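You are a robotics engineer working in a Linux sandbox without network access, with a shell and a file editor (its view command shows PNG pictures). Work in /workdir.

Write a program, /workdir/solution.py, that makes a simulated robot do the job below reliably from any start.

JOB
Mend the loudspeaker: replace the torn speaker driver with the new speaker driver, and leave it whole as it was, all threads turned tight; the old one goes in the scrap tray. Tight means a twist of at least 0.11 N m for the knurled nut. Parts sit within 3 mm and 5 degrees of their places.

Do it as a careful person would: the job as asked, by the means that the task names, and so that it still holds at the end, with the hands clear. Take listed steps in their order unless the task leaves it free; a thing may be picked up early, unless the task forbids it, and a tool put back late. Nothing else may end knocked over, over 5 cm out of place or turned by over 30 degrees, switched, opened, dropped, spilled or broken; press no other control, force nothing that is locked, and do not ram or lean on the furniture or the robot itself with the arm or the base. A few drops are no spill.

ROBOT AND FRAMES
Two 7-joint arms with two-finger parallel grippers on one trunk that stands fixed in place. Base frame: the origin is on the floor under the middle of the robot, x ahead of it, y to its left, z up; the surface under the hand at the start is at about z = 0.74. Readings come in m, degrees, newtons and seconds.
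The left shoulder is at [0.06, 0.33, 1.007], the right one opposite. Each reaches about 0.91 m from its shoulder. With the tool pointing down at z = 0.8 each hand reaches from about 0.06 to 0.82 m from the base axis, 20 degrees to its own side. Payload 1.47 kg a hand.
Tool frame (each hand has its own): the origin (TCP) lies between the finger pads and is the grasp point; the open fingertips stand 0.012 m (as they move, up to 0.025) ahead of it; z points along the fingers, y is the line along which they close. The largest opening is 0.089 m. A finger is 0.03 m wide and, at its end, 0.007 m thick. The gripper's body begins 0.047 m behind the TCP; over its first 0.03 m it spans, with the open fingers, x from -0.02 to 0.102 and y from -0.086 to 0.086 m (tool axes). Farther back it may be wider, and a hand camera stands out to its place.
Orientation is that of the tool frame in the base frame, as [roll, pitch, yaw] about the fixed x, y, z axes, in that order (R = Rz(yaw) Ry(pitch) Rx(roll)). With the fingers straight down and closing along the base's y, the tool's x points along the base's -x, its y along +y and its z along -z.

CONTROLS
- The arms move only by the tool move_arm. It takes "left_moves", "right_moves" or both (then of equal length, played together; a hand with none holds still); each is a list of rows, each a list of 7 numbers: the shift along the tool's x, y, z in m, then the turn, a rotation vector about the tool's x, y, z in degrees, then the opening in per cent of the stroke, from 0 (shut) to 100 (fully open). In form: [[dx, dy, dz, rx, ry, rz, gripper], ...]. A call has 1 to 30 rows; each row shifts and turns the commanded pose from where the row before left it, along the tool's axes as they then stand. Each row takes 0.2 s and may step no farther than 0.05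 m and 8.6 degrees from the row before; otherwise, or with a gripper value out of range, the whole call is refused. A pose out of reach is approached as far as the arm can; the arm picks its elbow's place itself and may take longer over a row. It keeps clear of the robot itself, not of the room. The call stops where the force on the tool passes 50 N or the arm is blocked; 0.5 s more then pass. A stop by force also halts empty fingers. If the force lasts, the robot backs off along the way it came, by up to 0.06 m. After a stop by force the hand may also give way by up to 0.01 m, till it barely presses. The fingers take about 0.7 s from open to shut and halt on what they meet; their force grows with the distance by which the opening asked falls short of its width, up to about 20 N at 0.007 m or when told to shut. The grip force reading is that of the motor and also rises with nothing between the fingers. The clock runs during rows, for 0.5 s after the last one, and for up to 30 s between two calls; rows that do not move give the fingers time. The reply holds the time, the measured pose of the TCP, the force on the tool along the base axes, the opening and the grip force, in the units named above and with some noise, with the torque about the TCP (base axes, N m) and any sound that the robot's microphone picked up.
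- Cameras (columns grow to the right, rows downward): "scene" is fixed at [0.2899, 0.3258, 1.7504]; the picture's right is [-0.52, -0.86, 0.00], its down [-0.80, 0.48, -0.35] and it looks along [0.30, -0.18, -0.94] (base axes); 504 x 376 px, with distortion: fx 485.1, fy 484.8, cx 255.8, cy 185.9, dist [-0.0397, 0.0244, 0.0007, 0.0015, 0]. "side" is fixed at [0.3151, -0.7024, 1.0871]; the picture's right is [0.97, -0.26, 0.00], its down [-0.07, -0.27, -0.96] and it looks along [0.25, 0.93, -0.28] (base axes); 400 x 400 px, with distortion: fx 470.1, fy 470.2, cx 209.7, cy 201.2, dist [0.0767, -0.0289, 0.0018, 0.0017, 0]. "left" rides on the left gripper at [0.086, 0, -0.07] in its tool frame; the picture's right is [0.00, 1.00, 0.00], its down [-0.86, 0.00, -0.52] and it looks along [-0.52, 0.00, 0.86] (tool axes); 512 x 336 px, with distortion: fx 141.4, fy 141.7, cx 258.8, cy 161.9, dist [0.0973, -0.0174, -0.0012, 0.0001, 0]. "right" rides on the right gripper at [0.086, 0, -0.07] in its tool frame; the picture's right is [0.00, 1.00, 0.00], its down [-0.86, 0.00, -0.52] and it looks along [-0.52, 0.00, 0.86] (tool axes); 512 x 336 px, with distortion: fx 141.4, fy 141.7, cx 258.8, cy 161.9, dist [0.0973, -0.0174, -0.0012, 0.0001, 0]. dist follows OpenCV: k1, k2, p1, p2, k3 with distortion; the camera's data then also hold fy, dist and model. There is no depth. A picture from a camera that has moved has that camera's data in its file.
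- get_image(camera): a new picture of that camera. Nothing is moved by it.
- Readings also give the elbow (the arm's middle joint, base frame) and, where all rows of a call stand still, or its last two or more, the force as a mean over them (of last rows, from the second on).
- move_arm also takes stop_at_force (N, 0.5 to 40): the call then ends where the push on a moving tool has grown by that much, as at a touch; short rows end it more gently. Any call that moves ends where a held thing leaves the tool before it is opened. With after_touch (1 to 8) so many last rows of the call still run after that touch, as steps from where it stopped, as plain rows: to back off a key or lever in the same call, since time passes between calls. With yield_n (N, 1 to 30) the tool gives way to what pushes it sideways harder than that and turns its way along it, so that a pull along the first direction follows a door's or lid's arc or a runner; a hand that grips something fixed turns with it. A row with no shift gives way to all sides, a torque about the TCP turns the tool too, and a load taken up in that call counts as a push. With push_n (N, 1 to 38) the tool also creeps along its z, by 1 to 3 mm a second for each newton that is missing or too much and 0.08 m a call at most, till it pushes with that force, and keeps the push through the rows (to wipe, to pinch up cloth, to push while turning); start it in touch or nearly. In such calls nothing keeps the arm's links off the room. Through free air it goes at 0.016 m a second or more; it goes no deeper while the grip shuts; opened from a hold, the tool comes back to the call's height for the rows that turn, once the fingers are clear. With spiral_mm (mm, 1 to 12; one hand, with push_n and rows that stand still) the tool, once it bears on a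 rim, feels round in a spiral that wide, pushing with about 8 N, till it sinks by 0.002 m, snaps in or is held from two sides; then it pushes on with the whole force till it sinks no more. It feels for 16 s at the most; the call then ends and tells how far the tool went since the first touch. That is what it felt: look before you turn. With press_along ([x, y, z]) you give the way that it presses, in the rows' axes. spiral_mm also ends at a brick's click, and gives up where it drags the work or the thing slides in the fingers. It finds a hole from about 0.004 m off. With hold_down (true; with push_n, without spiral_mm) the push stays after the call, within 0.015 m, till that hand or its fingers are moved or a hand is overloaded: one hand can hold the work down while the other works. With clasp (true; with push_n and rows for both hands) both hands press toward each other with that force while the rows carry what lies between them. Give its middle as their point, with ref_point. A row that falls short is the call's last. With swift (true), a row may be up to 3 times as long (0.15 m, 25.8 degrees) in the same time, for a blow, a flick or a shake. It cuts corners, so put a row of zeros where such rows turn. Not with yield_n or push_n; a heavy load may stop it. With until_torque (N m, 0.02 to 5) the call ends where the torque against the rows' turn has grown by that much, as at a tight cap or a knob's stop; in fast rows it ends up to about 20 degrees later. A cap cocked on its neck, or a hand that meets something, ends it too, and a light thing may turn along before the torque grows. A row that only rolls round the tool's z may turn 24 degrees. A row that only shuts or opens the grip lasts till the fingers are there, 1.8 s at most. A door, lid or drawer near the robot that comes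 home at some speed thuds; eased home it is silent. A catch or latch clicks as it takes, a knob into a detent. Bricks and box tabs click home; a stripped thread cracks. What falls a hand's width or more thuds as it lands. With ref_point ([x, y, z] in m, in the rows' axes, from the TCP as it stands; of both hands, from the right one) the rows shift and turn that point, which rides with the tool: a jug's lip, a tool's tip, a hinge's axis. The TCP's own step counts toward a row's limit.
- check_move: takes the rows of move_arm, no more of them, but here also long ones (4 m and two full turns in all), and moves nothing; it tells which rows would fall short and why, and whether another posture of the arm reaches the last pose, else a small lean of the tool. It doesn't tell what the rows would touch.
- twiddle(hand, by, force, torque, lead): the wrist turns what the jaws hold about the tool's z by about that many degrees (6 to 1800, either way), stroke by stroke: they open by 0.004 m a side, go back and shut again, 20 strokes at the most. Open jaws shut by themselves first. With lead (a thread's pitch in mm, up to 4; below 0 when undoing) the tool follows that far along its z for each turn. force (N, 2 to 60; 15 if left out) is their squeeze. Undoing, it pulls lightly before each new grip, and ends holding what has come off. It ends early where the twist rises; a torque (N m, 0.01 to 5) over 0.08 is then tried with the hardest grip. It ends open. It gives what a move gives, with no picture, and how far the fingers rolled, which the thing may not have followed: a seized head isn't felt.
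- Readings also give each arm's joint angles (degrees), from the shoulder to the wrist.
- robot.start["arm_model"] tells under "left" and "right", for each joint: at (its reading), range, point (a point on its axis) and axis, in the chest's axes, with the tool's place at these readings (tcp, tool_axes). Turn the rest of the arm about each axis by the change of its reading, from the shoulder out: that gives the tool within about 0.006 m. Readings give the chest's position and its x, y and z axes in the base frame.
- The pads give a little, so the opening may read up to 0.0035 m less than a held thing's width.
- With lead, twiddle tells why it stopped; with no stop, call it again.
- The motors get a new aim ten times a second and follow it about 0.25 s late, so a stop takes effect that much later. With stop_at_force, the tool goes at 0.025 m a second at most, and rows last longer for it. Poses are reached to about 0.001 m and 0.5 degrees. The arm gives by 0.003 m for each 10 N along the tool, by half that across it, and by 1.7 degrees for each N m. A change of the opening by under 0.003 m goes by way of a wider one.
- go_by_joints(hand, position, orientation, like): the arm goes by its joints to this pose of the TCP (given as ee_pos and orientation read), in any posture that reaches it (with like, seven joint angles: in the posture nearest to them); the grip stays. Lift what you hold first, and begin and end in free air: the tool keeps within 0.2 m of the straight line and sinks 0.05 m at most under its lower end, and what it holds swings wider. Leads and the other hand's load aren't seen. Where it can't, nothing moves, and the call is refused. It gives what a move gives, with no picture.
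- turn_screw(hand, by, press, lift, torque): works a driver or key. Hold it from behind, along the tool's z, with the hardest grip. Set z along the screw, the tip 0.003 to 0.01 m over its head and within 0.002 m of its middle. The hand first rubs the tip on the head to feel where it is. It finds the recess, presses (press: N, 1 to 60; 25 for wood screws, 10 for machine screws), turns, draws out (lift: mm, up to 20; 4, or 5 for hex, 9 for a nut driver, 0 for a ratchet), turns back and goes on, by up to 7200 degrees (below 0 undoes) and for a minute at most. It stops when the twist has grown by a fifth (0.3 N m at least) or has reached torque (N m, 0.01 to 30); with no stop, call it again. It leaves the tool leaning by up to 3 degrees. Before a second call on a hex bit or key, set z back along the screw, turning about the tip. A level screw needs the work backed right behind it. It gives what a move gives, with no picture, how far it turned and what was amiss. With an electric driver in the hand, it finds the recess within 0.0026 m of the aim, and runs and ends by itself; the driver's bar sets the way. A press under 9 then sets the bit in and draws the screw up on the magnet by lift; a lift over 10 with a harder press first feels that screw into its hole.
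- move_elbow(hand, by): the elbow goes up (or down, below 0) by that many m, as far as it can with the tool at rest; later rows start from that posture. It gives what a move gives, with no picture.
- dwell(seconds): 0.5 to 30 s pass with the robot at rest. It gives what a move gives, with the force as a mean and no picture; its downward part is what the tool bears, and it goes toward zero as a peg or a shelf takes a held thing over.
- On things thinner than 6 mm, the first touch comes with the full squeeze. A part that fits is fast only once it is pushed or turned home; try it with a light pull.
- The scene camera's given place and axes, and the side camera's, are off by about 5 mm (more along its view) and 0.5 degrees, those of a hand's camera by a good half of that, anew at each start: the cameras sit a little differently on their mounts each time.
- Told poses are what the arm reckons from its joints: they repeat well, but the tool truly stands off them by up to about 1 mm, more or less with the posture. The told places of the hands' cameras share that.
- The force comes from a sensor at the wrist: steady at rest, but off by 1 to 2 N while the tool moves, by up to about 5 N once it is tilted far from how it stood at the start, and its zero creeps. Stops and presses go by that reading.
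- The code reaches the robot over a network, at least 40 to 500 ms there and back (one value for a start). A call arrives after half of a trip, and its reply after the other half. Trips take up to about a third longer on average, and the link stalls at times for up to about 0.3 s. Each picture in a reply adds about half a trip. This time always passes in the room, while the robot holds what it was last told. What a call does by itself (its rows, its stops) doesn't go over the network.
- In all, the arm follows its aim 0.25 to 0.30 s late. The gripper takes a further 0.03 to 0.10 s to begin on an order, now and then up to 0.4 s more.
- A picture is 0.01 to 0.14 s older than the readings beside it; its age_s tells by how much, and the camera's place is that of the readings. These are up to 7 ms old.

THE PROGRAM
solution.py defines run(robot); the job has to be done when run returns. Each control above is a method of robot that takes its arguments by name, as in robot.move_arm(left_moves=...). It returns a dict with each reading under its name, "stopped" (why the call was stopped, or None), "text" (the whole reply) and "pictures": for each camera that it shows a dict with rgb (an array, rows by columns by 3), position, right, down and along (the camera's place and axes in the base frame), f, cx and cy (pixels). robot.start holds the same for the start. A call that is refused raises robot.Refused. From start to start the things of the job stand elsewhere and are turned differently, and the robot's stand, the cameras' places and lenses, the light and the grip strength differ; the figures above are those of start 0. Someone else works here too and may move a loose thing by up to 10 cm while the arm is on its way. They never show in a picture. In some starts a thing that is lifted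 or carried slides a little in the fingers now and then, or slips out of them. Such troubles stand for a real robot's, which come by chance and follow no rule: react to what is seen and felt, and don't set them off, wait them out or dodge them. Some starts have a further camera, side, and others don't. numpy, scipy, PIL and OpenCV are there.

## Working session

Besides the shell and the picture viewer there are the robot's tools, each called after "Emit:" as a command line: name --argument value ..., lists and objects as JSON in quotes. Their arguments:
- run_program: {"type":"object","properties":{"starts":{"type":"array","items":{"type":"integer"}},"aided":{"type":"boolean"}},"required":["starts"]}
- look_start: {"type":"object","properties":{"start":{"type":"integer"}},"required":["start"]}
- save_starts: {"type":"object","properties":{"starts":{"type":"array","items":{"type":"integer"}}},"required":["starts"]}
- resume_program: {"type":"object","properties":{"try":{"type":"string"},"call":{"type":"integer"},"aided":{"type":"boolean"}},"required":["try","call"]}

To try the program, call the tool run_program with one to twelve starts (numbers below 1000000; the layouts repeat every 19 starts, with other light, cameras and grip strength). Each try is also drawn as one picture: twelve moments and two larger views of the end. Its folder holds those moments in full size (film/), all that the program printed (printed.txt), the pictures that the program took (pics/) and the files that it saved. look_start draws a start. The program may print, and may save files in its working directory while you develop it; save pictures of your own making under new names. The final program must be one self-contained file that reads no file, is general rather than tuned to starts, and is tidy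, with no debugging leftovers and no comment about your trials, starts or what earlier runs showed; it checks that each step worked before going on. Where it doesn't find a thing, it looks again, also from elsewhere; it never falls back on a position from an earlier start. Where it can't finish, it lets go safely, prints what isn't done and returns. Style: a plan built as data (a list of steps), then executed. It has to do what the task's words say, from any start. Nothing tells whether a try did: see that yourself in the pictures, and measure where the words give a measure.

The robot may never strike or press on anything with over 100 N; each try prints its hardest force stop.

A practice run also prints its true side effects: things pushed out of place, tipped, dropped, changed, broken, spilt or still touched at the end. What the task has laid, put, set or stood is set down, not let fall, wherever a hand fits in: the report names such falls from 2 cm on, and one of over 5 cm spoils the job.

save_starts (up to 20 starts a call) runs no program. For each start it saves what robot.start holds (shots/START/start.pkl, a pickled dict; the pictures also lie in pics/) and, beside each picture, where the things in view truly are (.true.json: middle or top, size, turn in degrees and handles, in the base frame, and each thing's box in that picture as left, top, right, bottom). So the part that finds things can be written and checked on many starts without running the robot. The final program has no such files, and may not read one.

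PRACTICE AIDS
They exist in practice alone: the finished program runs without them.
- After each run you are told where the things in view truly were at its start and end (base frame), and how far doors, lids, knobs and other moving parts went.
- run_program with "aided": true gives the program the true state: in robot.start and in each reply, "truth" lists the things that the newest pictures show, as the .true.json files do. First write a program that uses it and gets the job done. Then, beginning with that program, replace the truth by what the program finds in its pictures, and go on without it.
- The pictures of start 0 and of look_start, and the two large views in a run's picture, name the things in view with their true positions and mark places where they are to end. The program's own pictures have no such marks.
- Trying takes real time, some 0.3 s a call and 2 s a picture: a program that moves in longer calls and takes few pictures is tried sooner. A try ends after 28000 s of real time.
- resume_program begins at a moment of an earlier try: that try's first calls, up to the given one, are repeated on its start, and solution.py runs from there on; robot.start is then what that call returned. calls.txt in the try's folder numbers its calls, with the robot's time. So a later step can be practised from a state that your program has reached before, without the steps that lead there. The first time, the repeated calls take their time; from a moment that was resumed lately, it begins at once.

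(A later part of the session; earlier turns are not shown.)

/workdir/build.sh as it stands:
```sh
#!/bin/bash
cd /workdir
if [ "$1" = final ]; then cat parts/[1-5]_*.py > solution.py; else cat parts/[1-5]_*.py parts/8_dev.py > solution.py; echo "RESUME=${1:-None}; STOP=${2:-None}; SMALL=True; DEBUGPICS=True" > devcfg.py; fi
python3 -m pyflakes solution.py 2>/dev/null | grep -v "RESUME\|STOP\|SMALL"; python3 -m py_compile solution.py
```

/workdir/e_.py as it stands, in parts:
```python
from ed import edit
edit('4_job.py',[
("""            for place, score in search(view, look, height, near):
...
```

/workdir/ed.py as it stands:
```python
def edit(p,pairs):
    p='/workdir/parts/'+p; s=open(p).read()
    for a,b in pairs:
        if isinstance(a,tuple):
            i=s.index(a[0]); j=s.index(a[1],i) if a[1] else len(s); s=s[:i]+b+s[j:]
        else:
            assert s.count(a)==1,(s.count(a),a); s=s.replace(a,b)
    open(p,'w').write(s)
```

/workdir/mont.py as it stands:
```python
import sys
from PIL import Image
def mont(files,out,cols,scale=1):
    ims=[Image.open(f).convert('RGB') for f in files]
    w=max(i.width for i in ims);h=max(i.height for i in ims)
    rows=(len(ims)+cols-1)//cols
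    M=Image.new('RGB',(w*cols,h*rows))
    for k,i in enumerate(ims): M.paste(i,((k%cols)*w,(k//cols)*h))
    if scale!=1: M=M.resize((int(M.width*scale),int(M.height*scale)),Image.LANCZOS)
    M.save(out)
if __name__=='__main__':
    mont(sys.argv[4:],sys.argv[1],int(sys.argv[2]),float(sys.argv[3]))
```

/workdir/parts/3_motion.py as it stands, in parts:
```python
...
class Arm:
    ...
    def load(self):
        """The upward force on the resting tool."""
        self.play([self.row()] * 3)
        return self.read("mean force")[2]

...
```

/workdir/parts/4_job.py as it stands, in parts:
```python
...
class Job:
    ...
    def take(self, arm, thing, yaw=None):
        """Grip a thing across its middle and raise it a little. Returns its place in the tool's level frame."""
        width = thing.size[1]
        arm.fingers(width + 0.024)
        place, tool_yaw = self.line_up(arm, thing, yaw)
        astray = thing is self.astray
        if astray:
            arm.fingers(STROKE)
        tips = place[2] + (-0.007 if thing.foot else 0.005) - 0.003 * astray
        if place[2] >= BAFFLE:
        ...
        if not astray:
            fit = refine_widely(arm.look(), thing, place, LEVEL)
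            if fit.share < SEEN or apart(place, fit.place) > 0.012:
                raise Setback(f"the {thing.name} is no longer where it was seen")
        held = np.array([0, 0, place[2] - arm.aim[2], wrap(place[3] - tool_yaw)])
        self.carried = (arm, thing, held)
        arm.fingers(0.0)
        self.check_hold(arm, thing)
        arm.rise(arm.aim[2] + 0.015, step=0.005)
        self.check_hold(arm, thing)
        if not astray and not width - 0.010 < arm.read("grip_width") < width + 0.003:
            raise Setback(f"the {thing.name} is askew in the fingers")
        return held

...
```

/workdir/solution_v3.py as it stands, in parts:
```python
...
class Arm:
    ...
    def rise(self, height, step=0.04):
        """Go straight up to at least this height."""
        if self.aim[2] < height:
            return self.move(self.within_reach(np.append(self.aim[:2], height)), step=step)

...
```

Emit:
run_program --starts '[103,104,105,106,107,108,109,110,111,112,113,117]'

```text
start 103: the program ran to its end; ended at 1342 s after 729 calls; force stops 0; side effects: none; picture: runs/053_start103/film.png
truly, at the start (base frame, m): loudspeaker cabinet middle [0.587, 0.216, 0.783], turned -63.0 degrees; new speaker driver middle [0.587, 0.535, 0.765], turned -75.0 degrees; speaker grille middle [0.572, 0.244, 0.828], turned -63.0 degrees; speaker scrap top [0.601, -0.059, 0.744], turned -89.0 degrees; scrap tray middle [0.601, -0.059, 0.754], turned -89.0 degrees; spares tray middle [0.621, 0.519, 0.747], turned -73.0 degrees
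truly, at the end (base frame, m): loudspeaker cabinet middle [0.586, 0.216, 0.783], turned -63.0 degrees; new speaker driver middle [0.572, 0.244, 0.806], turned -63.0 degrees; speaker grille middle [0.571, 0.244, 0.828], turned -63.0 degrees; torn speaker driver middle [0.601, -0.059, 0.765], turned -89.0 degrees; speaker scrap top [0.601, -0.059, 0.744], turned -89.0 degrees
The loudspeaker is mended.

start 104: the program ran to its end; ended at 1302 s after 762 calls; force stops 0; side effects: none; picture: runs/053_start104/film.png
truly, at the start (base frame, m): loudspeaker cabinet middle [0.54, 0.08, 0.783], turned -110.0 degrees; new speaker driver middle [0.606, 0.436, 0.765], turned -80.0 degrees; speaker grille middle [0.551, 0.11, 0.828], turned -110.0 degrees; speaker scrap top [0.597, -0.245, 0.744], turned -92.0 degrees; spares tray middle [0.597, 0.383, 0.747], turned -70.0 degrees; scrap tray middle [0.597, -0.245, 0.754], turned -92.0 degrees; pilot bulb middle [0.6, 0.56, 0.765], turned -90.0 degrees; loudspeaker leaflet middle [0.832, 0.184, 0.873], turned -84.0 degrees; control knob middle [0.645, 0.56, 0.756], turned -40.0 degrees
truly, at the end (base frame, m): loudspeaker cabinet middle [0.54, 0.082, 0.783], turned -110.0 degrees; new speaker driver middle [0.551, 0.112, 0.806], turned -111.0 degrees; speaker grille middle [0.551, 0.112, 0.828], turned -110.0 degrees; torn speaker driver middle [0.603, -0.252, 0.765], turned -96.0 degrees; speaker scrap top [0.597, -0.245, 0.744], turned -92.0 degrees
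The loudspeaker is mended.

start 105: the program ran to its end; ended at 1276 s after 780 calls; force stops 0; side effects: none; picture: runs/053_start105/film.png
truly, at the start (base frame, m): loudspeaker cabinet middle [0.628, 0.125, 0.783], turned -82.0 degrees; new speaker driver middle [0.486, 0.212, 0.761], turned -86.0 degrees; speaker grille middle [0.623, 0.157, 0.828], turned -82.0 degrees; speaker scrap top [0.574, -0.201, 0.744], turned -113.0 degrees; spares tray middle [0.567, 0.416, 0.747], turned -118.0 degrees; loudspeaker leaflet middle [0.837, 0.127, 0.873], turned -94.0 degrees; scrap tray middle [0.574, -0.201, 0.754], turned -113.0 degrees; pilot bulb middle [0.65, 0.61, 0.765], turned -90.0 degrees
truly, at the end (base frame, m): loudspeaker cabinet middle [0.626, 0.127, 0.783], turned -81.0 degrees; new speaker driver middle [0.621, 0.159, 0.806], turned -81.0 degrees; speaker grille middle [0.621, 0.158, 0.828], turned -81.0 degrees; torn speaker driver middle [0.572, -0.196, 0.765], turned -113.0 degrees; speaker scrap top [0.574, -0.201, 0.744], turned -113.0 degrees
The loudspeaker is mended.

start 106: the program ran to its end; ended at 1437 s after 774 calls; force stops 0; side effects: none; picture: runs/053_start106/film.png
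truly, at the start (base frame, m): loudspeaker cabinet middle [0.672, 0.047, 0.783], turned -55.0 degrees; new speaker driver middle [0.743, 0.273, 0.761], turned 172.0 degrees; speaker grille middle [0.654, 0.074, 0.828], turned -55.0 degrees; speaker scrap top [0.636, -0.239, 0.744], turned -58.0 degrees; scrap tray middle [0.636, -0.239, 0.754], turned -58.0 degrees; spares tray middle [0.653, 0.342, 0.747], turned -106.0 degrees
truly, at the end (base frame, m): loudspeaker cabinet middle [0.67, 0.048, 0.783], turned -55.0 degrees; new speaker driver middle [0.653, 0.074, 0.806], turned 125.0 degrees; speaker grille middle [0.652, 0.075, 0.828], turned -55.0 degrees; torn speaker driver middle [0.635, -0.243, 0.765], turned -57.0 degrees; speaker scrap top [0.636, -0.239, 0.744], turned -58.0 degrees
The loudspeaker is mended.

start 107: the program ran to its end; ended at 1465 s after 793 calls; force stops 0; side effects: none; picture: runs/053_start107/film.png
truly, at the start (base frame, m): loudspeaker cabinet middle [0.57, 0.087, 0.783], turned -100.0 degrees; new speaker driver middle [0.483, 0.42, 0.761], turned -38.0 degrees; speaker grille middle [0.576, 0.118, 0.828], turned -100.0 degrees; speaker scrap top [0.585, -0.19, 0.744], turned -103.0 degrees; scrap tray middle [0.585, -0.19, 0.754], turned -103.0 degrees
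truly, at the end (base frame, m): loudspeaker cabinet middle [0.569, 0.088, 0.783], turned -100.0 degrees; new speaker driver middle [0.575, 0.119, 0.806], turned -100.0 degrees; speaker grille middle [0.575, 0.12, 0.828], turned -100.0 degrees; torn speaker driver middle [0.586, -0.191, 0.765], turned 78.0 degrees; speaker scrap top [0.585, -0.19, 0.744], turned -103.0 degrees
The loudspeaker is mended.

start 108: the program ran to its end; ended at 1415 s after 814 calls; force stops 1, the hardest at 50 N; side effects: none; picture: runs/053_start108/film.png
truly, at the start (base frame, m): loudspeaker cabinet middle [0.611, 0.114, 0.783], turned -110.0 degrees; new speaker driver middle [0.595, 0.455, 0.765], turned -21.0 degrees; speaker grille middle [0.622, 0.144, 0.828], turned -110.0 degrees; speaker scrap top [0.564, -0.222, 0.744], turned -104.0 degrees; scrap tray middle [0.564, -0.222, 0.754], turned -104.0 degrees; spares tray middle [0.628, 0.443, 0.747], turned -72.0 degrees
truly, at the end (base frame, m): loudspeaker cabinet middle [0.611, 0.114, 0.783], turned -110.0 degrees; new speaker driver middle [0.622, 0.144, 0.806], turned -110.0 degrees; speaker grille middle [0.622, 0.144, 0.828], turned -110.0 degrees; torn speaker driver middle [0.566, -0.222, 0.765], turned -104.0 degrees; speaker scrap top [0.564, -0.222, 0.744], turned -104.0 degrees
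Setback while trying to put the torn driver in the scrap tray: the torn driver is not in the fingers.
The loudspeaker is mended.

start 109: the program ran to its end; ended at 1587 s after 844 calls; force stops 0; side effects: none; picture: runs/053_start109/film.png
truly, at the start (base frame, m): loudspeaker cabinet middle [0.558, 0.125, 0.783], turned -101.0 degrees; new speaker driver middle [0.65, 0.482, 0.765], turned 166.0 degrees; speaker grille middle [0.564, 0.156, 0.828], turned -101.0 degrees; speaker scrap top [0.602, -0.194, 0.744], turned -62.0 degrees; scrap tray middle [0.602, -0.194, 0.754], turned -62.0 degrees; spares tray middle [0.642, 0.427, 0.747], turned -109.0 degrees
truly, at the end (base frame, m): loudspeaker cabinet middle [0.557, 0.126, 0.783], turned -101.0 degrees; new speaker driver middle [0.563, 0.157, 0.806], turned 79.0 degrees; speaker grille middle [0.563, 0.158, 0.828], turned -101.0 degrees; torn speaker driver middle [0.6, -0.197, 0.765], turned 118.0 degrees; speaker scrap top [0.602, -0.194, 0.744], turned -62.0 degrees
The loudspeaker is mended.

start 110: the program ran to its end; ended at 1399 s after 741 calls; force stops 0; side effects: none; picture: runs/053_start110/film.png
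truly, at the start (base frame, m): loudspeaker cabinet middle [0.693, 0.145, 0.783], turned -53.0 degrees; new speaker driver middle [0.607, 0.427, 0.761], turned 35.0 degrees; speaker grille middle [0.674, 0.17, 0.828], turned -53.0 degrees; speaker scrap top [0.707, -0.165, 0.744], turned -97.0 degrees; scrap tray middle [0.707, -0.165, 0.754], turned -97.0 degrees
truly, at the end (base frame, m): loudspeaker cabinet middle [0.692, 0.145, 0.783], turned -52.0 degrees; new speaker driver middle [0.672, 0.171, 0.806], turned -52.0 degrees; speaker grille middle [0.673, 0.171, 0.828], turned -52.0 degrees; torn speaker driver middle [0.705, -0.164, 0.765], turned -97.0 degrees; speaker scrap top [0.707, -0.165, 0.744], turned -97.0 degrees
The loudspeaker is mended.

start 111: the program ran to its end; ended at 1245 s after 761 calls; force stops 0; side effects: none; picture: runs/053_start111/film.png
truly, at the start (base frame, m): loudspeaker cabinet middle [0.536, 0.046, 0.783], turned -53.0 degrees; new speaker driver middle [0.663, 0.312, 0.761], turned -151.0 degrees; speaker grille middle [0.516, 0.071, 0.828], turned -53.0 degrees; speaker scrap top [0.506, -0.25, 0.744], turned -102.0 degrees; scrap tray middle [0.506, -0.25, 0.754], turned -102.0 degrees; spares tray middle [0.517, 0.338, 0.747], turned -116.0 degrees; red loom middle [0.62, -0.486, 0.743]
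truly, at the end (base frame, m): loudspeaker cabinet middle [0.535, 0.048, 0.783], turned -52.0 degrees; new speaker driver middle [0.516, 0.072, 0.806], turned 128.0 degrees; speaker grille middle [0.516, 0.073, 0.828], turned -52.0 degrees; torn speaker driver middle [0.504, -0.248, 0.765], turned 78.0 degrees; speaker scrap top [0.506, -0.25, 0.744], turned -102.0 degrees
The loudspeaker is mended.

start 112: the program ran to its end; ended at 1307 s after 726 calls; force stops 0; side effects: none; picture: runs/053_start112/film.png
truly, at the start (base frame, m): loudspeaker cabinet middle [0.545, 0.145, 0.783], turned -57.0 degrees; new speaker driver middle [0.743, 0.299, 0.761], turned -68.0 degrees; speaker grille middle [0.527, 0.172, 0.828], turned -57.0 degrees; speaker scrap top [0.598, -0.122, 0.744], turned -89.0 degrees; spares tray middle [0.665, 0.401, 0.747], turned -86.0 degrees; scrap tray middle [0.598, -0.122, 0.754], turned -89.0 degrees
truly, at the end (base frame, m): loudspeaker cabinet middle [0.543, 0.146, 0.783], turned -57.0 degrees; new speaker driver middle [0.526, 0.173, 0.806], turned -57.0 degrees; speaker grille middle [0.526, 0.173, 0.828], turned -57.0 degrees; torn speaker driver middle [0.599, -0.121, 0.765], turned -89.0 degrees; speaker scrap top [0.598, -0.122, 0.744], turned -89.0 degrees
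The loudspeaker is mended.

start 113: the program ran to its end; ended at 1255 s after 758 calls; force stops 0; side effects: none; picture: runs/053_start113/film.png
truly, at the start (base frame, m): loudspeaker cabinet middle [0.408, 0.021, 0.783], turned -121.0 degrees; new speaker driver middle [0.622, 0.231, 0.761], turned 87.0 degrees; speaker grille middle [0.424, 0.049, 0.828], turned -121.0 degrees; speaker scrap top [0.464, -0.284, 0.744], turned -59.0 degrees; spares tray middle [0.509, 0.312, 0.747], turned -98.0 degrees; scrap tray middle [0.464, -0.284, 0.754], turned -59.0 degrees; pilot bulb middle [0.55, 0.51, 0.765], turned -90.0 degrees
truly, at the end (base frame, m): loudspeaker cabinet middle [0.407, 0.022, 0.783], turned -120.0 degrees; new speaker driver middle [0.423, 0.049, 0.806], turned 60.0 degrees; speaker grille middle [0.423, 0.05, 0.828], turned -120.0 degrees; torn speaker driver middle [0.464, -0.285, 0.765], turned -58.0 degrees; speaker scrap top [0.464, -0.284, 0.744], turned -59.0 degrees; pilot bulb middle [0.55, 0.51, 0.765], turned -90.0 degrees
The loudspeaker is mended.

start 117: the program ran to its end; ended at 1565 s after 783 calls; force stops 0; side effects: none; picture: runs/053_start117/film.png
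truly, at the start (base frame, m): loudspeaker cabinet middle [0.616, 0.158, 0.783], turned -132.0 degrees; new speaker driver middle [0.771, 0.427, 0.761], turned 99.0 degrees; speaker grille middle [0.638, 0.182, 0.828], turned -132.0 degrees; speaker scrap top [0.617, -0.114, 0.744], turned -107.0 degrees; scrap tray middle [0.617, -0.114, 0.754], turned -107.0 degrees; spares tray middle [0.613, 0.468, 0.747], turned -96.0 degrees
truly, at the end (base frame, m): loudspeaker cabinet middle [0.615, 0.159, 0.783], turned -132.0 degrees; new speaker driver middle [0.636, 0.182, 0.806], turned 48.0 degrees; speaker grille middle [0.637, 0.182, 0.828], turned -132.0 degrees; torn speaker driver middle [0.616, -0.111, 0.765], turned 73.0 degrees; speaker scrap top [0.617, -0.114, 0.744], turned -107.0 degrees
The loudspeaker is mended.
```

```bash
cd /workdir; head -5 runs/053_start108/calls.txt | cut -c1-200; grep -n -i "50 N\|force on the tool pass\|blocked\|left the tool" runs/053_start108/calls.txt | cut -c1-260 | head; ls runs/053_start108/pics | wc -l
```

```text
1 0.9 s move_arm
2 3.7 s go_by_joints
3 7.1 s go_by_joints
4 9.4 s go_by_joints
5 10.3 s move_arm
140
```

View /workdir/runs/053_start108/film.png

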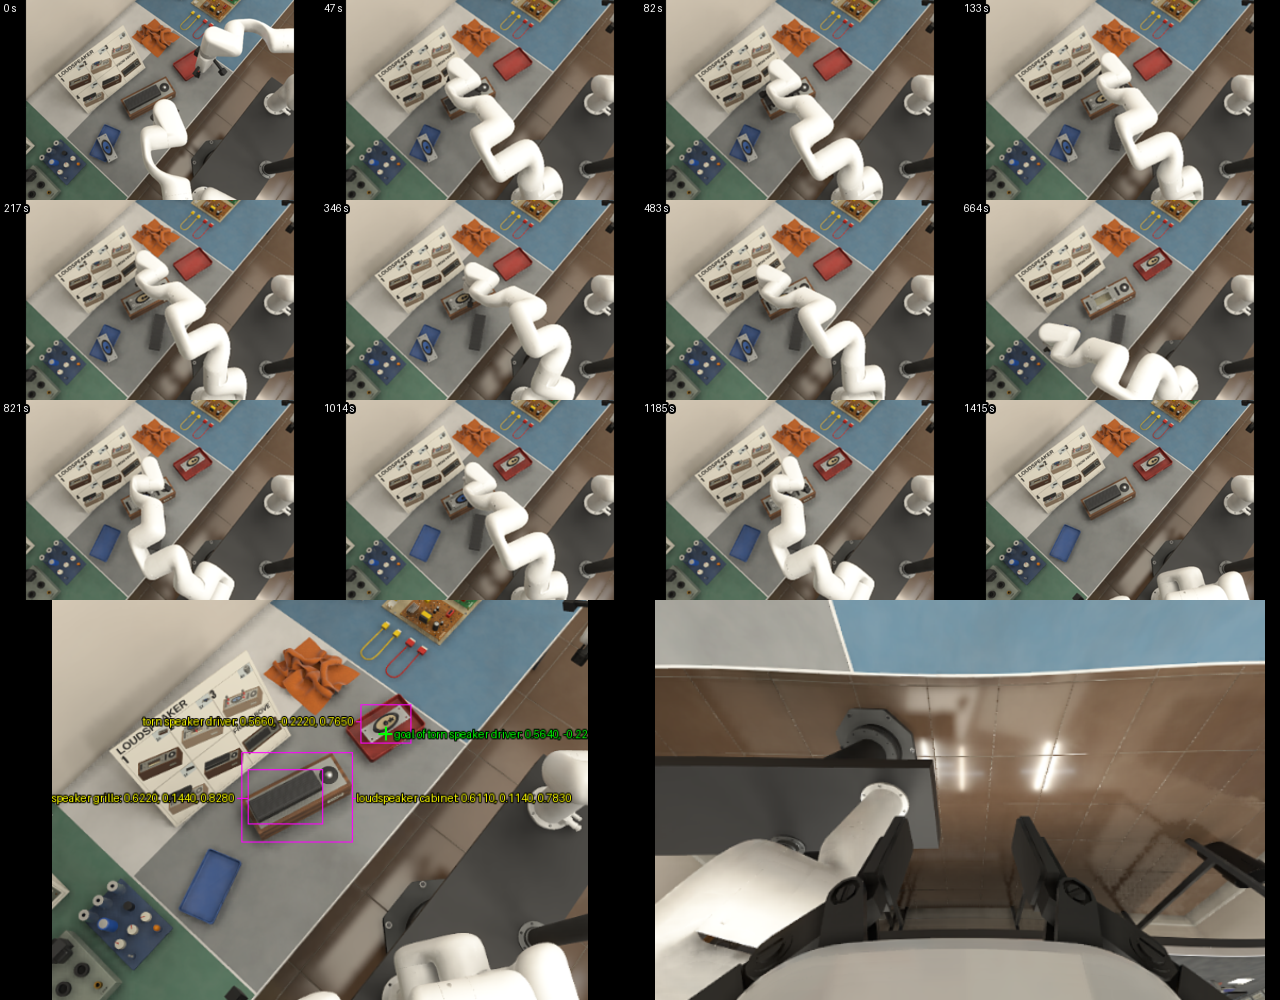

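```bash
cd /workdir && awk '$2>490 && $2<660' runs/053_start108/calls.txt | awk '{printf "%s:%s%s ", $1,$2,($4=="get_image"?"P":($4=="go_by_joints"?"J":""))}'; echo; ls runs/053_start108/pics | grep png | tr '\n' ' ' | cut -c1-1200; awk '$4=="get_image"{n++; if($2>480&&$2<670) printf "%d@%s(%s) ", n,$2,$1}' runs/053_start108/calls.txt
```

```text
262:490.8J 263:491.7 264:491.9P 265:493.6 266:495.0 267:495.9 268:496.8 269:496.9P 270:498.0 271:499.1 272:501.9 273:504.2 274:505.1 275:505.3P 276:507.1 277:508.6 278:510.1 279:511.0 280:513.2 281:515.7 282:517.1J 283:518.4 284:522.0 285:523.3 286:524.4 287:526.1 288:528.9J 289:531.0J 290:533.3 291:535.0 292:535.2P 293:536.5 294:537.5 295:539.2 296:540.1 297:540.3P 298:542.0 299:543.1 300:545.1 301:546.0 302:546.1P 303:547.2 304:550.3 305:551.2 306:551.4P 307:553.5 308:555.0 309:555.7 310:556.8 311:558.3 312:559.6 313:564.4J 314:566.7J 315:569.2 316:570.9 317:571.9 318:572.1P 319:573.5 320:575.8 321:576.7 322:576.8P 323:579.0 324:580.4 325:581.7J 326:582.9 327:583.8 328:588.1 329:590.0 330:591.5 331:593.1 332:594.0 333:595.1 334:598.7 335:599.8 336:600.9 337:602.6 338:605.5J 339:607.6J 340:609.2 341:610.1 342:610.2P 343:612.0 344:613.1 345:614.8 346:615.7 347:615.9P 348:617.5 349:618.6 350:620.5 351:621.4 352:621.6P 353:622.6 354:625.7 355:626.6 356:626.8P 357:628.8 358:630.3 359:631.6 360:634.3 361:636.0 362:637.3 363:640.8 364:642.0 365:643.0 366:644.2 367:645.7 368:646.8 369:647.7 370:647.8P 371:648.9 372:649.0P 373:650.4 374:651.7 375:654.1J 376:656.4J 377:657.7 378:659.8 
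000_left.png 000_right.png 000_scene.png 000_side.png 007_right.png 012_left.png 016_left.png 018_scene.png 023_left.png 037_left.png 041_left.png 047_left.png 052_left.png 058_left.png 064_left.png 069_left.png 091_left.png 098_left.png 103_left.png 109_left.png 113_left.png 121_left.png 171_left.png 217_left.png 263_left.png 307_left.png 312_left.png 318_left.png 336_right.png 342_right.png 347_right.png 351_right.png 364_left.png 368_left.png 389_right.png 394_right.png 399_right.png 403_right.png 418_right.png 420_right.png 428_left.png 434_left.png 438_left.png 446_left.png 450_left.png 453_left.png 460_left.png 465_left.png 480_left.png 491_left.png 497_left.png 519_left.png 548_left.png 570_left.png 599_left.png 628_left.png 658_left.png 688_left.png 717_left.png 748_left.png 777_left.png 805_left.png 833_left.png 839_left.png 844_left.png 848_left.png 857_left.png 860_left.png 867_left.png 875_left.png 
22@491.9(264) 23@496.9(269) 24@505.3(275) 25@535.2(292) 26@540.3(297) 27@546.1(302) 28@551.4(306) 29@572.1(318) 30@576.8(322) 31@610.2(342) 32@615.9(347) 33@621.6(352) 34@626.8(356) 35@647.8(370) 36@649.0(372) 37@660.9(380) 38@666.5(385) 
```

```bash
cd /workdir/runs/053_start108/pics && python3 ../../../mont.py /workdir/m.png 3 0.85 342_right.png 347_right.png 351_right.png 368_left.png 394_right.png 403_right.png; python3 - <<'E'
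import json
for n in ('347_right','351_right','368_left','399_right','403_right'):
    d=json.load(open(n+'.json')); print(n,{k:d[k] for k in('position','along')})
E
```

```text
347_right {'position': [0.3995, -0.1586, 0.9151], 'along': [0.2594, 0.4476, -0.8558]}
351_right {'position': [0.3975, -0.1593, 0.8577], 'along': [0.2596, 0.4477, -0.8557]}
368_left {'position': [0.4799, -0.1048, 1.0367], 'along': [-0.4488, 0.2564, -0.8561]}
399_right {'position': [0.3993, -0.1592, 0.9151], 'along': [0.2603, 0.4509, -0.8538]}
403_right {'position': [0.3978, -0.1596, 0.8572], 'along': [0.2604, 0.4507, -0.8539]}
```

View /workdir/m.png

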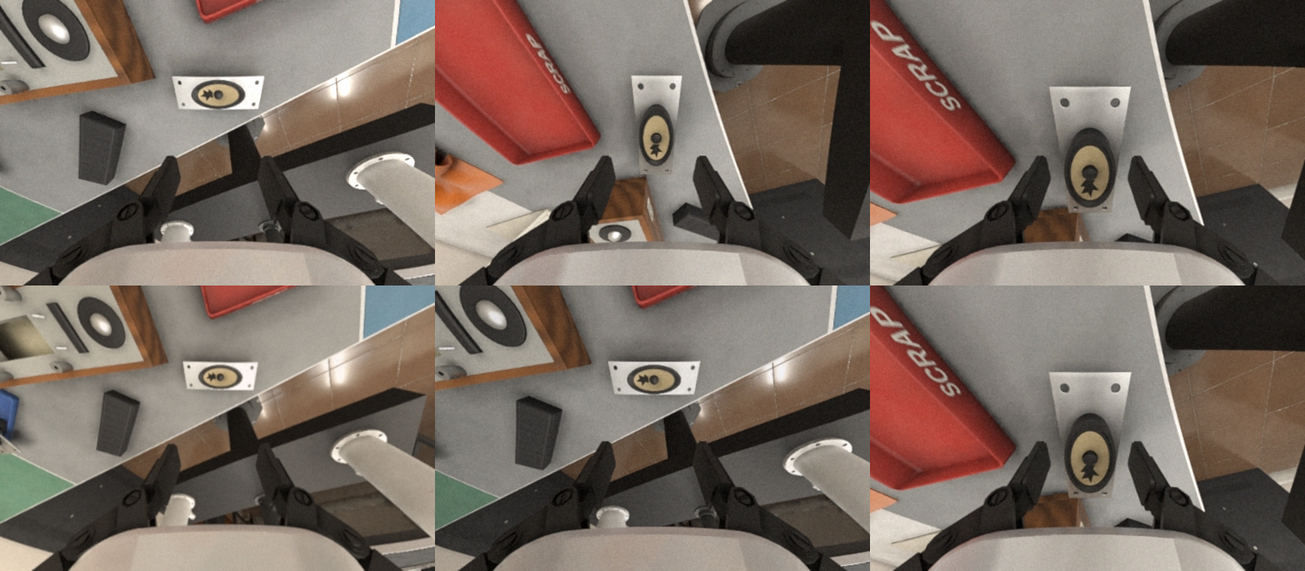

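```bash
cd /workdir && cat > solution.py <<'E'
def run(robot):
    print([l for l in robot.start["text"].splitlines() if "stop" in l or "heard" in l])
E
```

```text
(no output)
```

Emit:
resume_program --try "053_start108" --call 309

```text
start 108: the program ran to its end; ended at 556 s after 0 calls; force stops 1, the hardest at 50 N; side effects: none; picture: runs/054_start108/film.png
truly, at the start (base frame, m): loudspeaker cabinet middle [0.611, 0.114, 0.783], turned -110.0 degrees; new speaker driver middle [0.595, 0.455, 0.765], turned -21.0 degrees; speaker grille middle [0.622, 0.144, 0.828], turned -110.0 degrees; speaker scrap top [0.564, -0.222, 0.744], turned -104.0 degrees; scrap tray middle [0.564, -0.222, 0.754], turned -104.0 degrees; spares tray middle [0.628, 0.443, 0.747], turned -72.0 degrees
truly, at the end (base frame, m): loudspeaker cabinet middle [0.611, 0.114, 0.783], turned -110.0 degrees; new speaker driver middle [0.595, 0.455, 0.765], turned -21.0 degrees; knurled nut middle [0.602, 0.203, 0.823], turned -117.0 degrees; knurled nut middle [0.676, 0.176, 0.823], turned -117.0 degrees; knurled nut middle [0.569, 0.112, 0.823], turned -151.0 degrees; knurled nut middle [0.643, 0.085, 0.823], turned -114.0 degrees; speaker grille middle [0.455, 0.22, 0.753], turned -60.0 degrees; torn speaker driver middle [0.44, -0.084, 0.762], turned 60.0 degrees; speaker scrap top [0.564, -0.222, 0.744], turned -104.0 degrees; scrap tray middle [0.564, -0.222, 0.754], turned -104.0 degrees; red loom middle [0.67, -0.436, 0.743]; screen cloth middle [0.859, -0.222, 0.753], its own corners [[0.741, -0.326, 0.741], [0.952, -0.326, 0.741], [0.969, -0.129, 0.744], [0.751, -0.124, 0.742]], 43% lying open
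['stops so far: 1, the hardest at 50 N', 'stopped in row 1 (right hand): the force on the tool passed its limit at 50 N (the readings are from after the stop); the commanded pose is now the measured one']
```

```bash
cd /workdir && cp solution_v3.py solution.py
```

```text
(no output)
```

```bash
cd /workdir && python3 -c "
from PIL import Image
im=Image.open('runs/054_start108/film.png'); im.crop((0,600,1280,1000)).save('m.png')"; ls runs/054_start108 runs/054_start108/film runs/054_start108/pics | head -50; grep -h "held thing left" runs/*/log.txt | cut -c1-220 | head -20
```

```text
runs/054_start108:
calls.txt
film
film.png
printed.txt
solution.py

runs/054_start108/film:
00_0s.png
01_30s.png
02_54s.png
03_82s.png
04_107s.png
05_133s.png
06_170s.png
07_217s.png
08_277s.png
09_365s.png
10_457s.png
11_556s.png
203 365.3 l look<dev_pics<action  [0.5153, 0.249, 0.8659] [179.9, 0.0, -30.3] F [-0.01, -0.47, 0.53] T 0.0 w 0.0 20.0  row 1 the held thing left the tool 
57 94.4 l rise<carry<set_down  [0.6537, 0.0736, 0.9107] [-179.8, -0.1, -55.2] F [-0.1, -0.2, 0.1] T 0.0 w 0.0 21.0  row 2 the held thing left the tool 
76 99.0 l rise<experiment  [0.4786, 0.1985, 0.8781] [-180.0, -0.1, 67.7] F [-0.1, -0.1, 0.3] T 0.0 w 0.0437 0.0  row 1 the held thing left the tool 
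153 187.6 l rise<experiment  [0.4783, 0.1978, 0.8782] [179.9, -0.1, 67.5] F [0.4, 0.1, 0.2] T 0.0 w 0.0437 0.0  row 1 the held thing left the tool 
193 234.1 l rise<experiment  [0.4784, 0.1976, 0.8746] [179.9, -0.1, 67.1] F [0.2, 0.3, -0.1] T -0.01 w 0.0441 0.0  row 1 the held thing left the tool 
232 278.2 l rise<experiment  [0.4803, 0.1979, 0.8776] [179.5, 0.1, 67.4] F [0.2, 0.1, 0.0] T 0.0 w 0.0465 0.8  row 1 the held thing left the tool 
467 847.2 l glide<hover<experiment  [0.558, 0.0487, 0.8897] [-179.1, -0.5, -92.2] F [1.0, 0.7, -0.7] T 0.0 w 0.0 23.0  row 4 the held thing left the tool 
384 691.9 l glide<fit_nut<action  [0.6529, 0.1006, 0.8758] [179.7, -0.5, 8.2] F [-0.2, -0.3, 0.7] T 0.01 w 0.0 22.6  row 1 the held thing left the tool 
!!!!! Setback('the left arm was stopped in row 1 (left hand): the held thing left the tool; the commanded pose is now the measured one')
371 749.9 r rise<carry<set_down  [0.5404, -0.1679, 0.9103] [179.8, -0.2, 90.3] F [0.5, 0.4, -0.2] T -0.01 w 0.0 13.3  row 3 (right hand): the held thing left the tool 
58 78.4 l rise<carry<set_down  [0.5671, 0.2596, 0.9108] [180.0, 0.1, 60.1] F [0.1, -0.5, 0.1] T 0.0 w 0.0 18.0  row 2 the held thing left the tool 
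191 310.4 l look<dev_pics<action  [0.5613, 0.3291, 0.866] [-179.9, -0.1, -30.4] F [-0.42, -0.6, 0.05] T 0.02 w 0.0 20.2  row 1 the held thing left the tool 
313 542.6 l glide<hover<carry  [0.3826, 0.3244, 0.9112] [179.5, -0.3, 78.9] F [0.1, -0.1, 0.7] T 0.02 w 0.0 15.1  row 8 the held thing left the tool ['heard: thud']
!!!!! Setback('the left arm was stopped in row 8 (left hand): the held thing left the tool; the commanded pose is now the measured one')
58 79.5 l rise<carry<drop  [0.7379, 0.2719, 0.8142] [-180.0, 1.2, -7.8] F [-1.0, 0.6, -5.0] T 0.03 w 0.0 14.2  row 3 the held thing left the tool 
348 591.1 l glide<hover<carry  [0.5349, 0.2699, 0.9125] [179.6, 0.2, 91.7] F [0.2, 0.1, -0.1] T 0.03 w 0.0 13.2  row 8 the held thing left the tool ['heard: thud']
469 763.4 l rise<carry<carry_to_cabinet  [0.7428, 0.2723, 0.9107] [179.9, 0.0, -7.5] F [0.0, -0.1, 0.2] T 0.02 w 0.0 12.8  row 3 the held thing left the tool 
276 602.9 l glide<park_nut<remove_nut  [0.7397, 0.266, 0.866] [-179.9, 0.0, -3.0] F [0.1, -0.9, -0.3] T -0.01 w 0.0 22.7  row 1 the held thing left the tool 
!!!!! Setback('the left arm was stopped in row 1 (left hand): the held thing left the tool; the commanded pose is now the measured one')
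290 587.4 l glide<set_down<put_on_mat  [0.3469, 0.2393, 0.8431] [-179.9, 0.2, 100.2] F [0.3, 0.3, 0.0] T -0.01 w 0.0 15.1  row 2 the held thing left the tool ls: cannot access 'runs/054_start108/pics': No such file or directory
```

View /workdir/m.png

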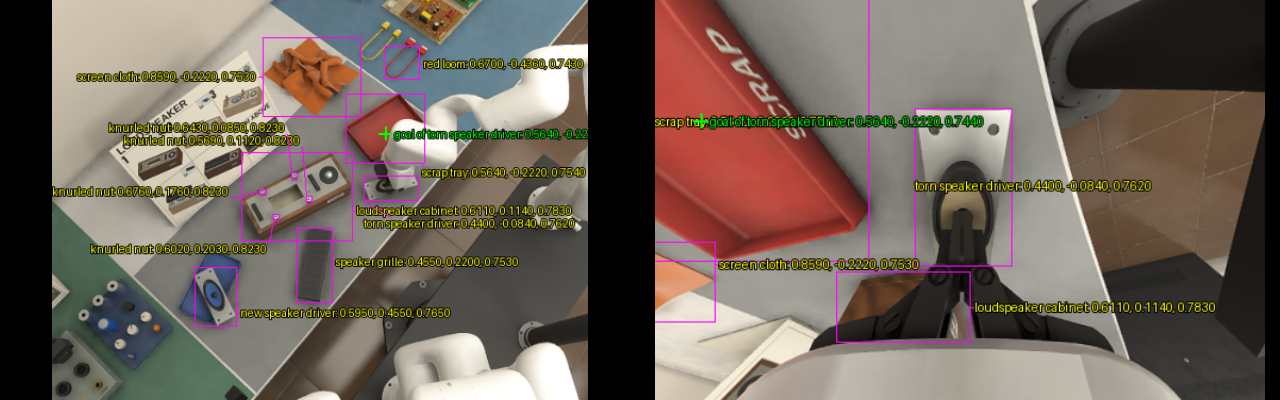

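```bash
cd /workdir && python3 - <<'E'
from ed import edit
edit('4_job.py',[("arm.rise(arm.aim[2] + 0.015, step=0.005)","arm.rise(arm.aim[2] + 0.035, step=0.005)"),
('"""Grip a thing across its middle and raise it a little. Returns its place in the tool\'s level frame."""','"""Grip a thing across its middle and ease it clear. Returns its place in the tool\'s level frame."""')])
E
./build.sh final && diff solution.py solution_v3.py; awk 'length>120' solution.py | wc -l; cp solution.py solution_v4.py
```

```text
1013c1013
<         """Grip a thing across its middle and ease it clear. Returns its place in the tool's level frame."""
---
>         """Grip a thing across its middle and raise it a little. Returns its place in the tool's level frame."""
1037c1037
<         arm.rise(arm.aim[2] + 0.035, step=0.005)
---
>         arm.rise(arm.aim[2] + 0.015, step=0.005)
0
```

Emit:
run_program --starts '[114,115,116,118,119,120,121,125,127,130,132,136]'

```text
start 114: the program ran to its end; ended at 1370 s after 759 calls; force stops 0; side effects: none; picture: runs/055_start114/film.png
truly, at the start (base frame, m): loudspeaker cabinet middle [0.588, 0.153, 0.783], turned -124.0 degrees; new speaker driver middle [0.548, 0.477, 0.765], turned 170.0 degrees; speaker grille middle [0.606, 0.18, 0.828], turned -124.0 degrees; speaker scrap top [0.593, -0.145, 0.744], turned -104.0 degrees; scrap tray middle [0.593, -0.145, 0.754], turned -104.0 degrees; spares tray middle [0.562, 0.416, 0.747], turned -80.0 degrees
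truly, at the end (base frame, m): loudspeaker cabinet middle [0.588, 0.153, 0.783], turned -124.0 degrees; new speaker driver middle [0.605, 0.18, 0.806], turned -124.0 degrees; speaker grille middle [0.606, 0.18, 0.828], turned -124.0 degrees; torn speaker driver middle [0.595, -0.148, 0.765], turned 76.0 degrees; speaker scrap top [0.593, -0.145, 0.744], turned -104.0 degrees
The loudspeaker is mended.

start 115: the program ran to its end; ended at 1355 s after 805 calls; force stops 0; side effects: none; picture: runs/055_start115/film.png
truly, at the start (base frame, m): loudspeaker cabinet middle [0.717, 0.173, 0.783], turned -94.0 degrees; new speaker driver middle [0.497, 0.45, 0.761], turned 15.0 degrees; speaker grille middle [0.719, 0.205, 0.828], turned -94.0 degrees; speaker scrap top [0.597, -0.167, 0.744], turned -69.0 degrees; spares tray middle [0.649, 0.476, 0.747], turned -106.0 degrees; scrap tray middle [0.597, -0.167, 0.754], turned -69.0 degrees
truly, at the end (base frame, m): loudspeaker cabinet middle [0.716, 0.174, 0.783], turned -94.0 degrees; new speaker driver middle [0.718, 0.206, 0.806], turned -94.0 degrees; speaker grille middle [0.718, 0.206, 0.828], turned -94.0 degrees; torn speaker driver middle [0.597, -0.168, 0.765], turned -69.0 degrees; speaker scrap top [0.597, -0.167, 0.744], turned -69.0 degrees
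The loudspeaker is mended.

start 116: the program ran to its end; ended at 1285 s after 799 calls; force stops 0; side effects: none; picture: runs/055_start116/film.png
truly, at the start (base frame, m): loudspeaker cabinet middle [0.528, 0.06, 0.783], turned -104.0 degrees; new speaker driver middle [0.719, 0.27, 0.761], turned 33.0 degrees; speaker grille middle [0.535, 0.091, 0.828], turned -104.0 degrees; speaker scrap top [0.614, -0.221, 0.744], turned -102.0 degrees; scrap tray middle [0.614, -0.221, 0.754], turned -102.0 degrees; spares tray middle [0.589, 0.387, 0.747], turned -125.0 degrees
truly, at the end (base frame, m): loudspeaker cabinet middle [0.527, 0.061, 0.783], turned -103.0 degrees; new speaker driver middle [0.534, 0.092, 0.806], turned 77.0 degrees; speaker grille middle [0.535, 0.092, 0.828], turned -103.0 degrees; torn speaker driver middle [0.612, -0.219, 0.765], turned 78.0 degrees; speaker scrap top [0.614, -0.221, 0.744], turned -102.0 degrees
The loudspeaker is mended.

start 118: the program ran to its end; ended at 1338 s after 822 calls; force stops 0; side effects: none; picture: runs/055_start118/film.png
truly, at the start (base frame, m): loudspeaker cabinet middle [0.465, 0.17, 0.783], turned -112.0 degrees; new speaker driver middle [0.486, 0.511, 0.761], turned -107.0 degrees; speaker grille middle [0.477, 0.199, 0.828], turned -112.0 degrees; speaker scrap top [0.558, -0.128, 0.744], turned -84.0 degrees; spares tray middle [0.617, 0.431, 0.747], turned -84.0 degrees; scrap tray middle [0.558, -0.128, 0.754], turned -84.0 degrees; loudspeaker leaflet middle [0.824, 0.163, 0.873], turned -95.0 degrees; pilot bulb middle [0.6, 0.66, 0.765], turned -90.0 degrees
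truly, at the end (base frame, m): loudspeaker cabinet middle [0.464, 0.17, 0.783], turned -112.0 degrees; new speaker driver middle [0.476, 0.2, 0.806], turned 68.0 degrees; speaker grille middle [0.476, 0.2, 0.828], turned -112.0 degrees; torn speaker driver middle [0.558, -0.128, 0.765], turned 96.0 degrees; speaker scrap top [0.558, -0.128, 0.744], turned -84.0 degrees
Setback while trying to put the new driver in: the new driver is askew in the fingers.
Setback while trying to put the new driver in: the new driver is not in the fingers.
The loudspeaker is mended.

start 119: the program ran to its end; ended at 1322 s after 810 calls; force stops 0; side effects: none; picture: runs/055_start119/film.png
truly, at the start (base frame, m): loudspeaker cabinet middle [0.583, 0.189, 0.783], turned -102.0 degrees; new speaker driver middle [0.552, 0.443, 0.765], turned -76.0 degrees; speaker grille middle [0.59, 0.22, 0.828], turned -102.0 degrees; speaker scrap top [0.522, -0.099, 0.744], turned -129.0 degrees; scrap tray middle [0.522, -0.099, 0.754], turned -129.0 degrees; spares tray middle [0.531, 0.489, 0.747], turned -85.0 degrees
truly, at the end (base frame, m): loudspeaker cabinet middle [0.581, 0.19, 0.783], turned -101.0 degrees; new speaker driver middle [0.588, 0.221, 0.806], turned -101.0 degrees; speaker grille middle [0.588, 0.221, 0.828], turned 79.0 degrees; torn speaker driver middle [0.523, -0.1, 0.765], turned 52.0 degrees; speaker scrap top [0.522, -0.099, 0.744], turned -129.0 degrees; spares tray middle [0.531, 0.489, 0.747], turned -85.0 degrees
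Setback while trying to put nut 2 on: the nut does not go over its stud.
The loudspeaker is mended.

start 120: the program ran to its end; ended at 1369 s after 788 calls; force stops 0; side effects: none; picture: runs/055_start120/film.png
truly, at the start (base frame, m): loudspeaker cabinet middle [0.659, 0.136, 0.783], turned -131.0 degrees; new speaker driver middle [0.633, 0.494, 0.765], turned -83.0 degrees; speaker grille middle [0.681, 0.16, 0.828], turned -131.0 degrees; speaker scrap top [0.693, -0.163, 0.744], turned -99.0 degrees; spares tray middle [0.619, 0.463, 0.747], turned -108.0 degrees
truly, at the end (base frame, m): loudspeaker cabinet middle [0.658, 0.137, 0.783], turned -131.0 degrees; new speaker driver middle [0.679, 0.161, 0.806], turned -131.0 degrees; speaker grille middle [0.679, 0.161, 0.828], turned -131.0 degrees; torn speaker driver middle [0.7, -0.167, 0.765], turned 81.0 degrees; speaker scrap top [0.693, -0.163, 0.744], turned -99.0 degrees
The loudspeaker is mended.

start 121: the program ran to its end; ended at 1305 s after 784 calls; force stops 0; side effects: none; picture: runs/055_start121/film.png
truly, at the start (base frame, m): loudspeaker cabinet middle [0.55, 0.23, 0.783], turned -120.0 degrees; new speaker driver middle [0.753, 0.416, 0.761], turned 136.0 degrees; speaker grille middle [0.566, 0.257, 0.828], turned -120.0 degrees; speaker scrap top [0.698, -0.047, 0.744], turned -87.0 degrees; scrap tray middle [0.698, -0.047, 0.754], turned -87.0 degrees
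truly, at the end (base frame, m): loudspeaker cabinet middle [0.549, 0.23, 0.783], turned -120.0 degrees; new speaker driver middle [0.565, 0.258, 0.806], turned 60.0 degrees; speaker grille middle [0.565, 0.257, 0.828], turned -120.0 degrees; torn speaker driver middle [0.697, -0.048, 0.765], turned -87.0 degrees; speaker scrap top [0.698, -0.047, 0.744], turned -87.0 degrees
Setback while trying to put the new driver in: the fingers struck something beside the new driver.
The loudspeaker is mended.

start 125: the program ran to its end; ended at 1291 s after 753 calls; force stops 0; side effects: none; picture: runs/055_start125/film.png
truly, at the start (base frame, m): loudspeaker cabinet middle [0.672, 0.047, 0.783], turned -55.0 degrees; new speaker driver middle [0.743, 0.273, 0.761], turned 172.0 degrees; speaker grille middle [0.654, 0.074, 0.828], turned -55.0 degrees; speaker scrap top [0.636, -0.239, 0.744], turned -58.0 degrees; scrap tray middle [0.636, -0.239, 0.754], turned -58.0 degrees
truly, at the end (base frame, m): loudspeaker cabinet middle [0.672, 0.048, 0.783], turned -55.0 degrees; new speaker driver middle [0.653, 0.074, 0.806], turned 125.0 degrees; speaker grille middle [0.653, 0.074, 0.828], turned -55.0 degrees; torn speaker driver middle [0.635, -0.237, 0.765], turned -58.0 degrees; speaker scrap top [0.636, -0.239, 0.744], turned -58.0 degrees
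The loudspeaker is mended.

start 127: the program ran to its end; ended at 1352 s after 787 calls; force stops 0; side effects: none; picture: runs/055_start127/film.png
truly, at the start (base frame, m): loudspeaker cabinet middle [0.611, 0.114, 0.783], turned -110.0 degrees; new speaker driver middle [0.595, 0.455, 0.765], turned -21.0 degrees; speaker grille middle [0.622, 0.144, 0.828], turned -110.0 degrees; speaker scrap top [0.564, -0.222, 0.744], turned -104.0 degrees; scrap tray middle [0.564, -0.222, 0.754], turned -104.0 degrees
truly, at the end (base frame, m): loudspeaker cabinet middle [0.61, 0.114, 0.783], turned -110.0 degrees; new speaker driver middle [0.621, 0.144, 0.806], turned -110.0 degrees; speaker grille middle [0.621, 0.144, 0.828], turned -110.0 degrees; torn speaker driver middle [0.563, -0.22, 0.765], turned -104.0 degrees; speaker scrap top [0.564, -0.222, 0.744], turned -104.0 degrees
The loudspeaker is mended.

start 130: the program ran to its end; ended at 1360 s after 775 calls; force stops 0; side effects: none; picture: runs/055_start130/film.png
truly, at the start (base frame, m): loudspeaker cabinet middle [0.536, 0.046, 0.783], turned -53.0 degrees; new speaker driver middle [0.663, 0.312, 0.761], turned -151.0 degrees; speaker grille middle [0.516, 0.071, 0.828], turned -53.0 degrees; speaker scrap top [0.506, -0.25, 0.744], turned -102.0 degrees; scrap tray middle [0.506, -0.25, 0.754], turned -102.0 degrees; spares tray middle [0.517, 0.338, 0.747], turned -116.0 degrees
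truly, at the end (base frame, m): loudspeaker cabinet middle [0.534, 0.047, 0.783], turned -52.0 degrees; new speaker driver middle [0.515, 0.072, 0.806], turned 128.0 degrees; speaker grille middle [0.515, 0.072, 0.828], turned -52.0 degrees; torn speaker driver middle [0.504, -0.247, 0.765], turned 78.0 degrees; speaker scrap top [0.506, -0.25, 0.744], turned -102.0 degrees
Setback while trying to put the torn driver in the scrap tray: the fingers struck something beside the torn driver.
The loudspeaker is mended.

start 132: the program ran to its end; ended at 1318 s after 785 calls; force stops 0; side effects: none; picture: runs/055_start132/film.png
truly, at the start (base frame, m): loudspeaker cabinet middle [0.408, 0.021, 0.783], turned -121.0 degrees; new speaker driver middle [0.622, 0.231, 0.761], turned 87.0 degrees; speaker grille middle [0.424, 0.049, 0.828], turned -121.0 degrees; speaker scrap top [0.464, -0.284, 0.744], turned -59.0 degrees; scrap tray middle [0.464, -0.284, 0.754], turned -59.0 degrees; spares tray middle [0.509, 0.312, 0.747], turned -98.0 degrees; loudspeaker leaflet middle [0.791, 0.056, 0.873], turned -97.0 degrees
truly, at the end (base frame, m): loudspeaker cabinet middle [0.408, 0.022, 0.783], turned -120.0 degrees; new speaker driver middle [0.424, 0.051, 0.806], turned 60.0 degrees; speaker grille middle [0.424, 0.05, 0.828], turned -120.0 degrees; torn speaker driver middle [0.464, -0.286, 0.765], turned -58.0 degrees; speaker scrap top [0.464, -0.284, 0.744], turned -59.0 degrees; pilot bulb middle [0.55, 0.51, 0.765], turned -90.0 degrees
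The loudspeaker is mended.

start 136: the program ran to its end; ended at 1344 s after 806 calls; force stops 0; side effects: none; picture: runs/055_start136/film.png
truly, at the start (base frame, m): loudspeaker cabinet middle [0.616, 0.158, 0.783], turned -132.0 degrees; new speaker driver middle [0.771, 0.427, 0.761], turned 99.0 degrees; speaker grille middle [0.638, 0.182, 0.828], turned -132.0 degrees; speaker scrap top [0.617, -0.114, 0.744], turned -107.0 degrees; scrap tray middle [0.617, -0.114, 0.754], turned -107.0 degrees; spares tray middle [0.613, 0.468, 0.747], turned -96.0 degrees
truly, at the end (base frame, m): loudspeaker cabinet middle [0.616, 0.158, 0.783], turned -132.0 degrees; new speaker driver middle [0.638, 0.183, 0.806], turned 48.0 degrees; speaker grille middle [0.638, 0.182, 0.828], turned -132.0 degrees; torn speaker driver middle [0.62, -0.112, 0.765], turned 73.0 degrees; speaker scrap top [0.617, -0.114, 0.744], turned -107.0 degrees
The loudspeaker is mended.
```

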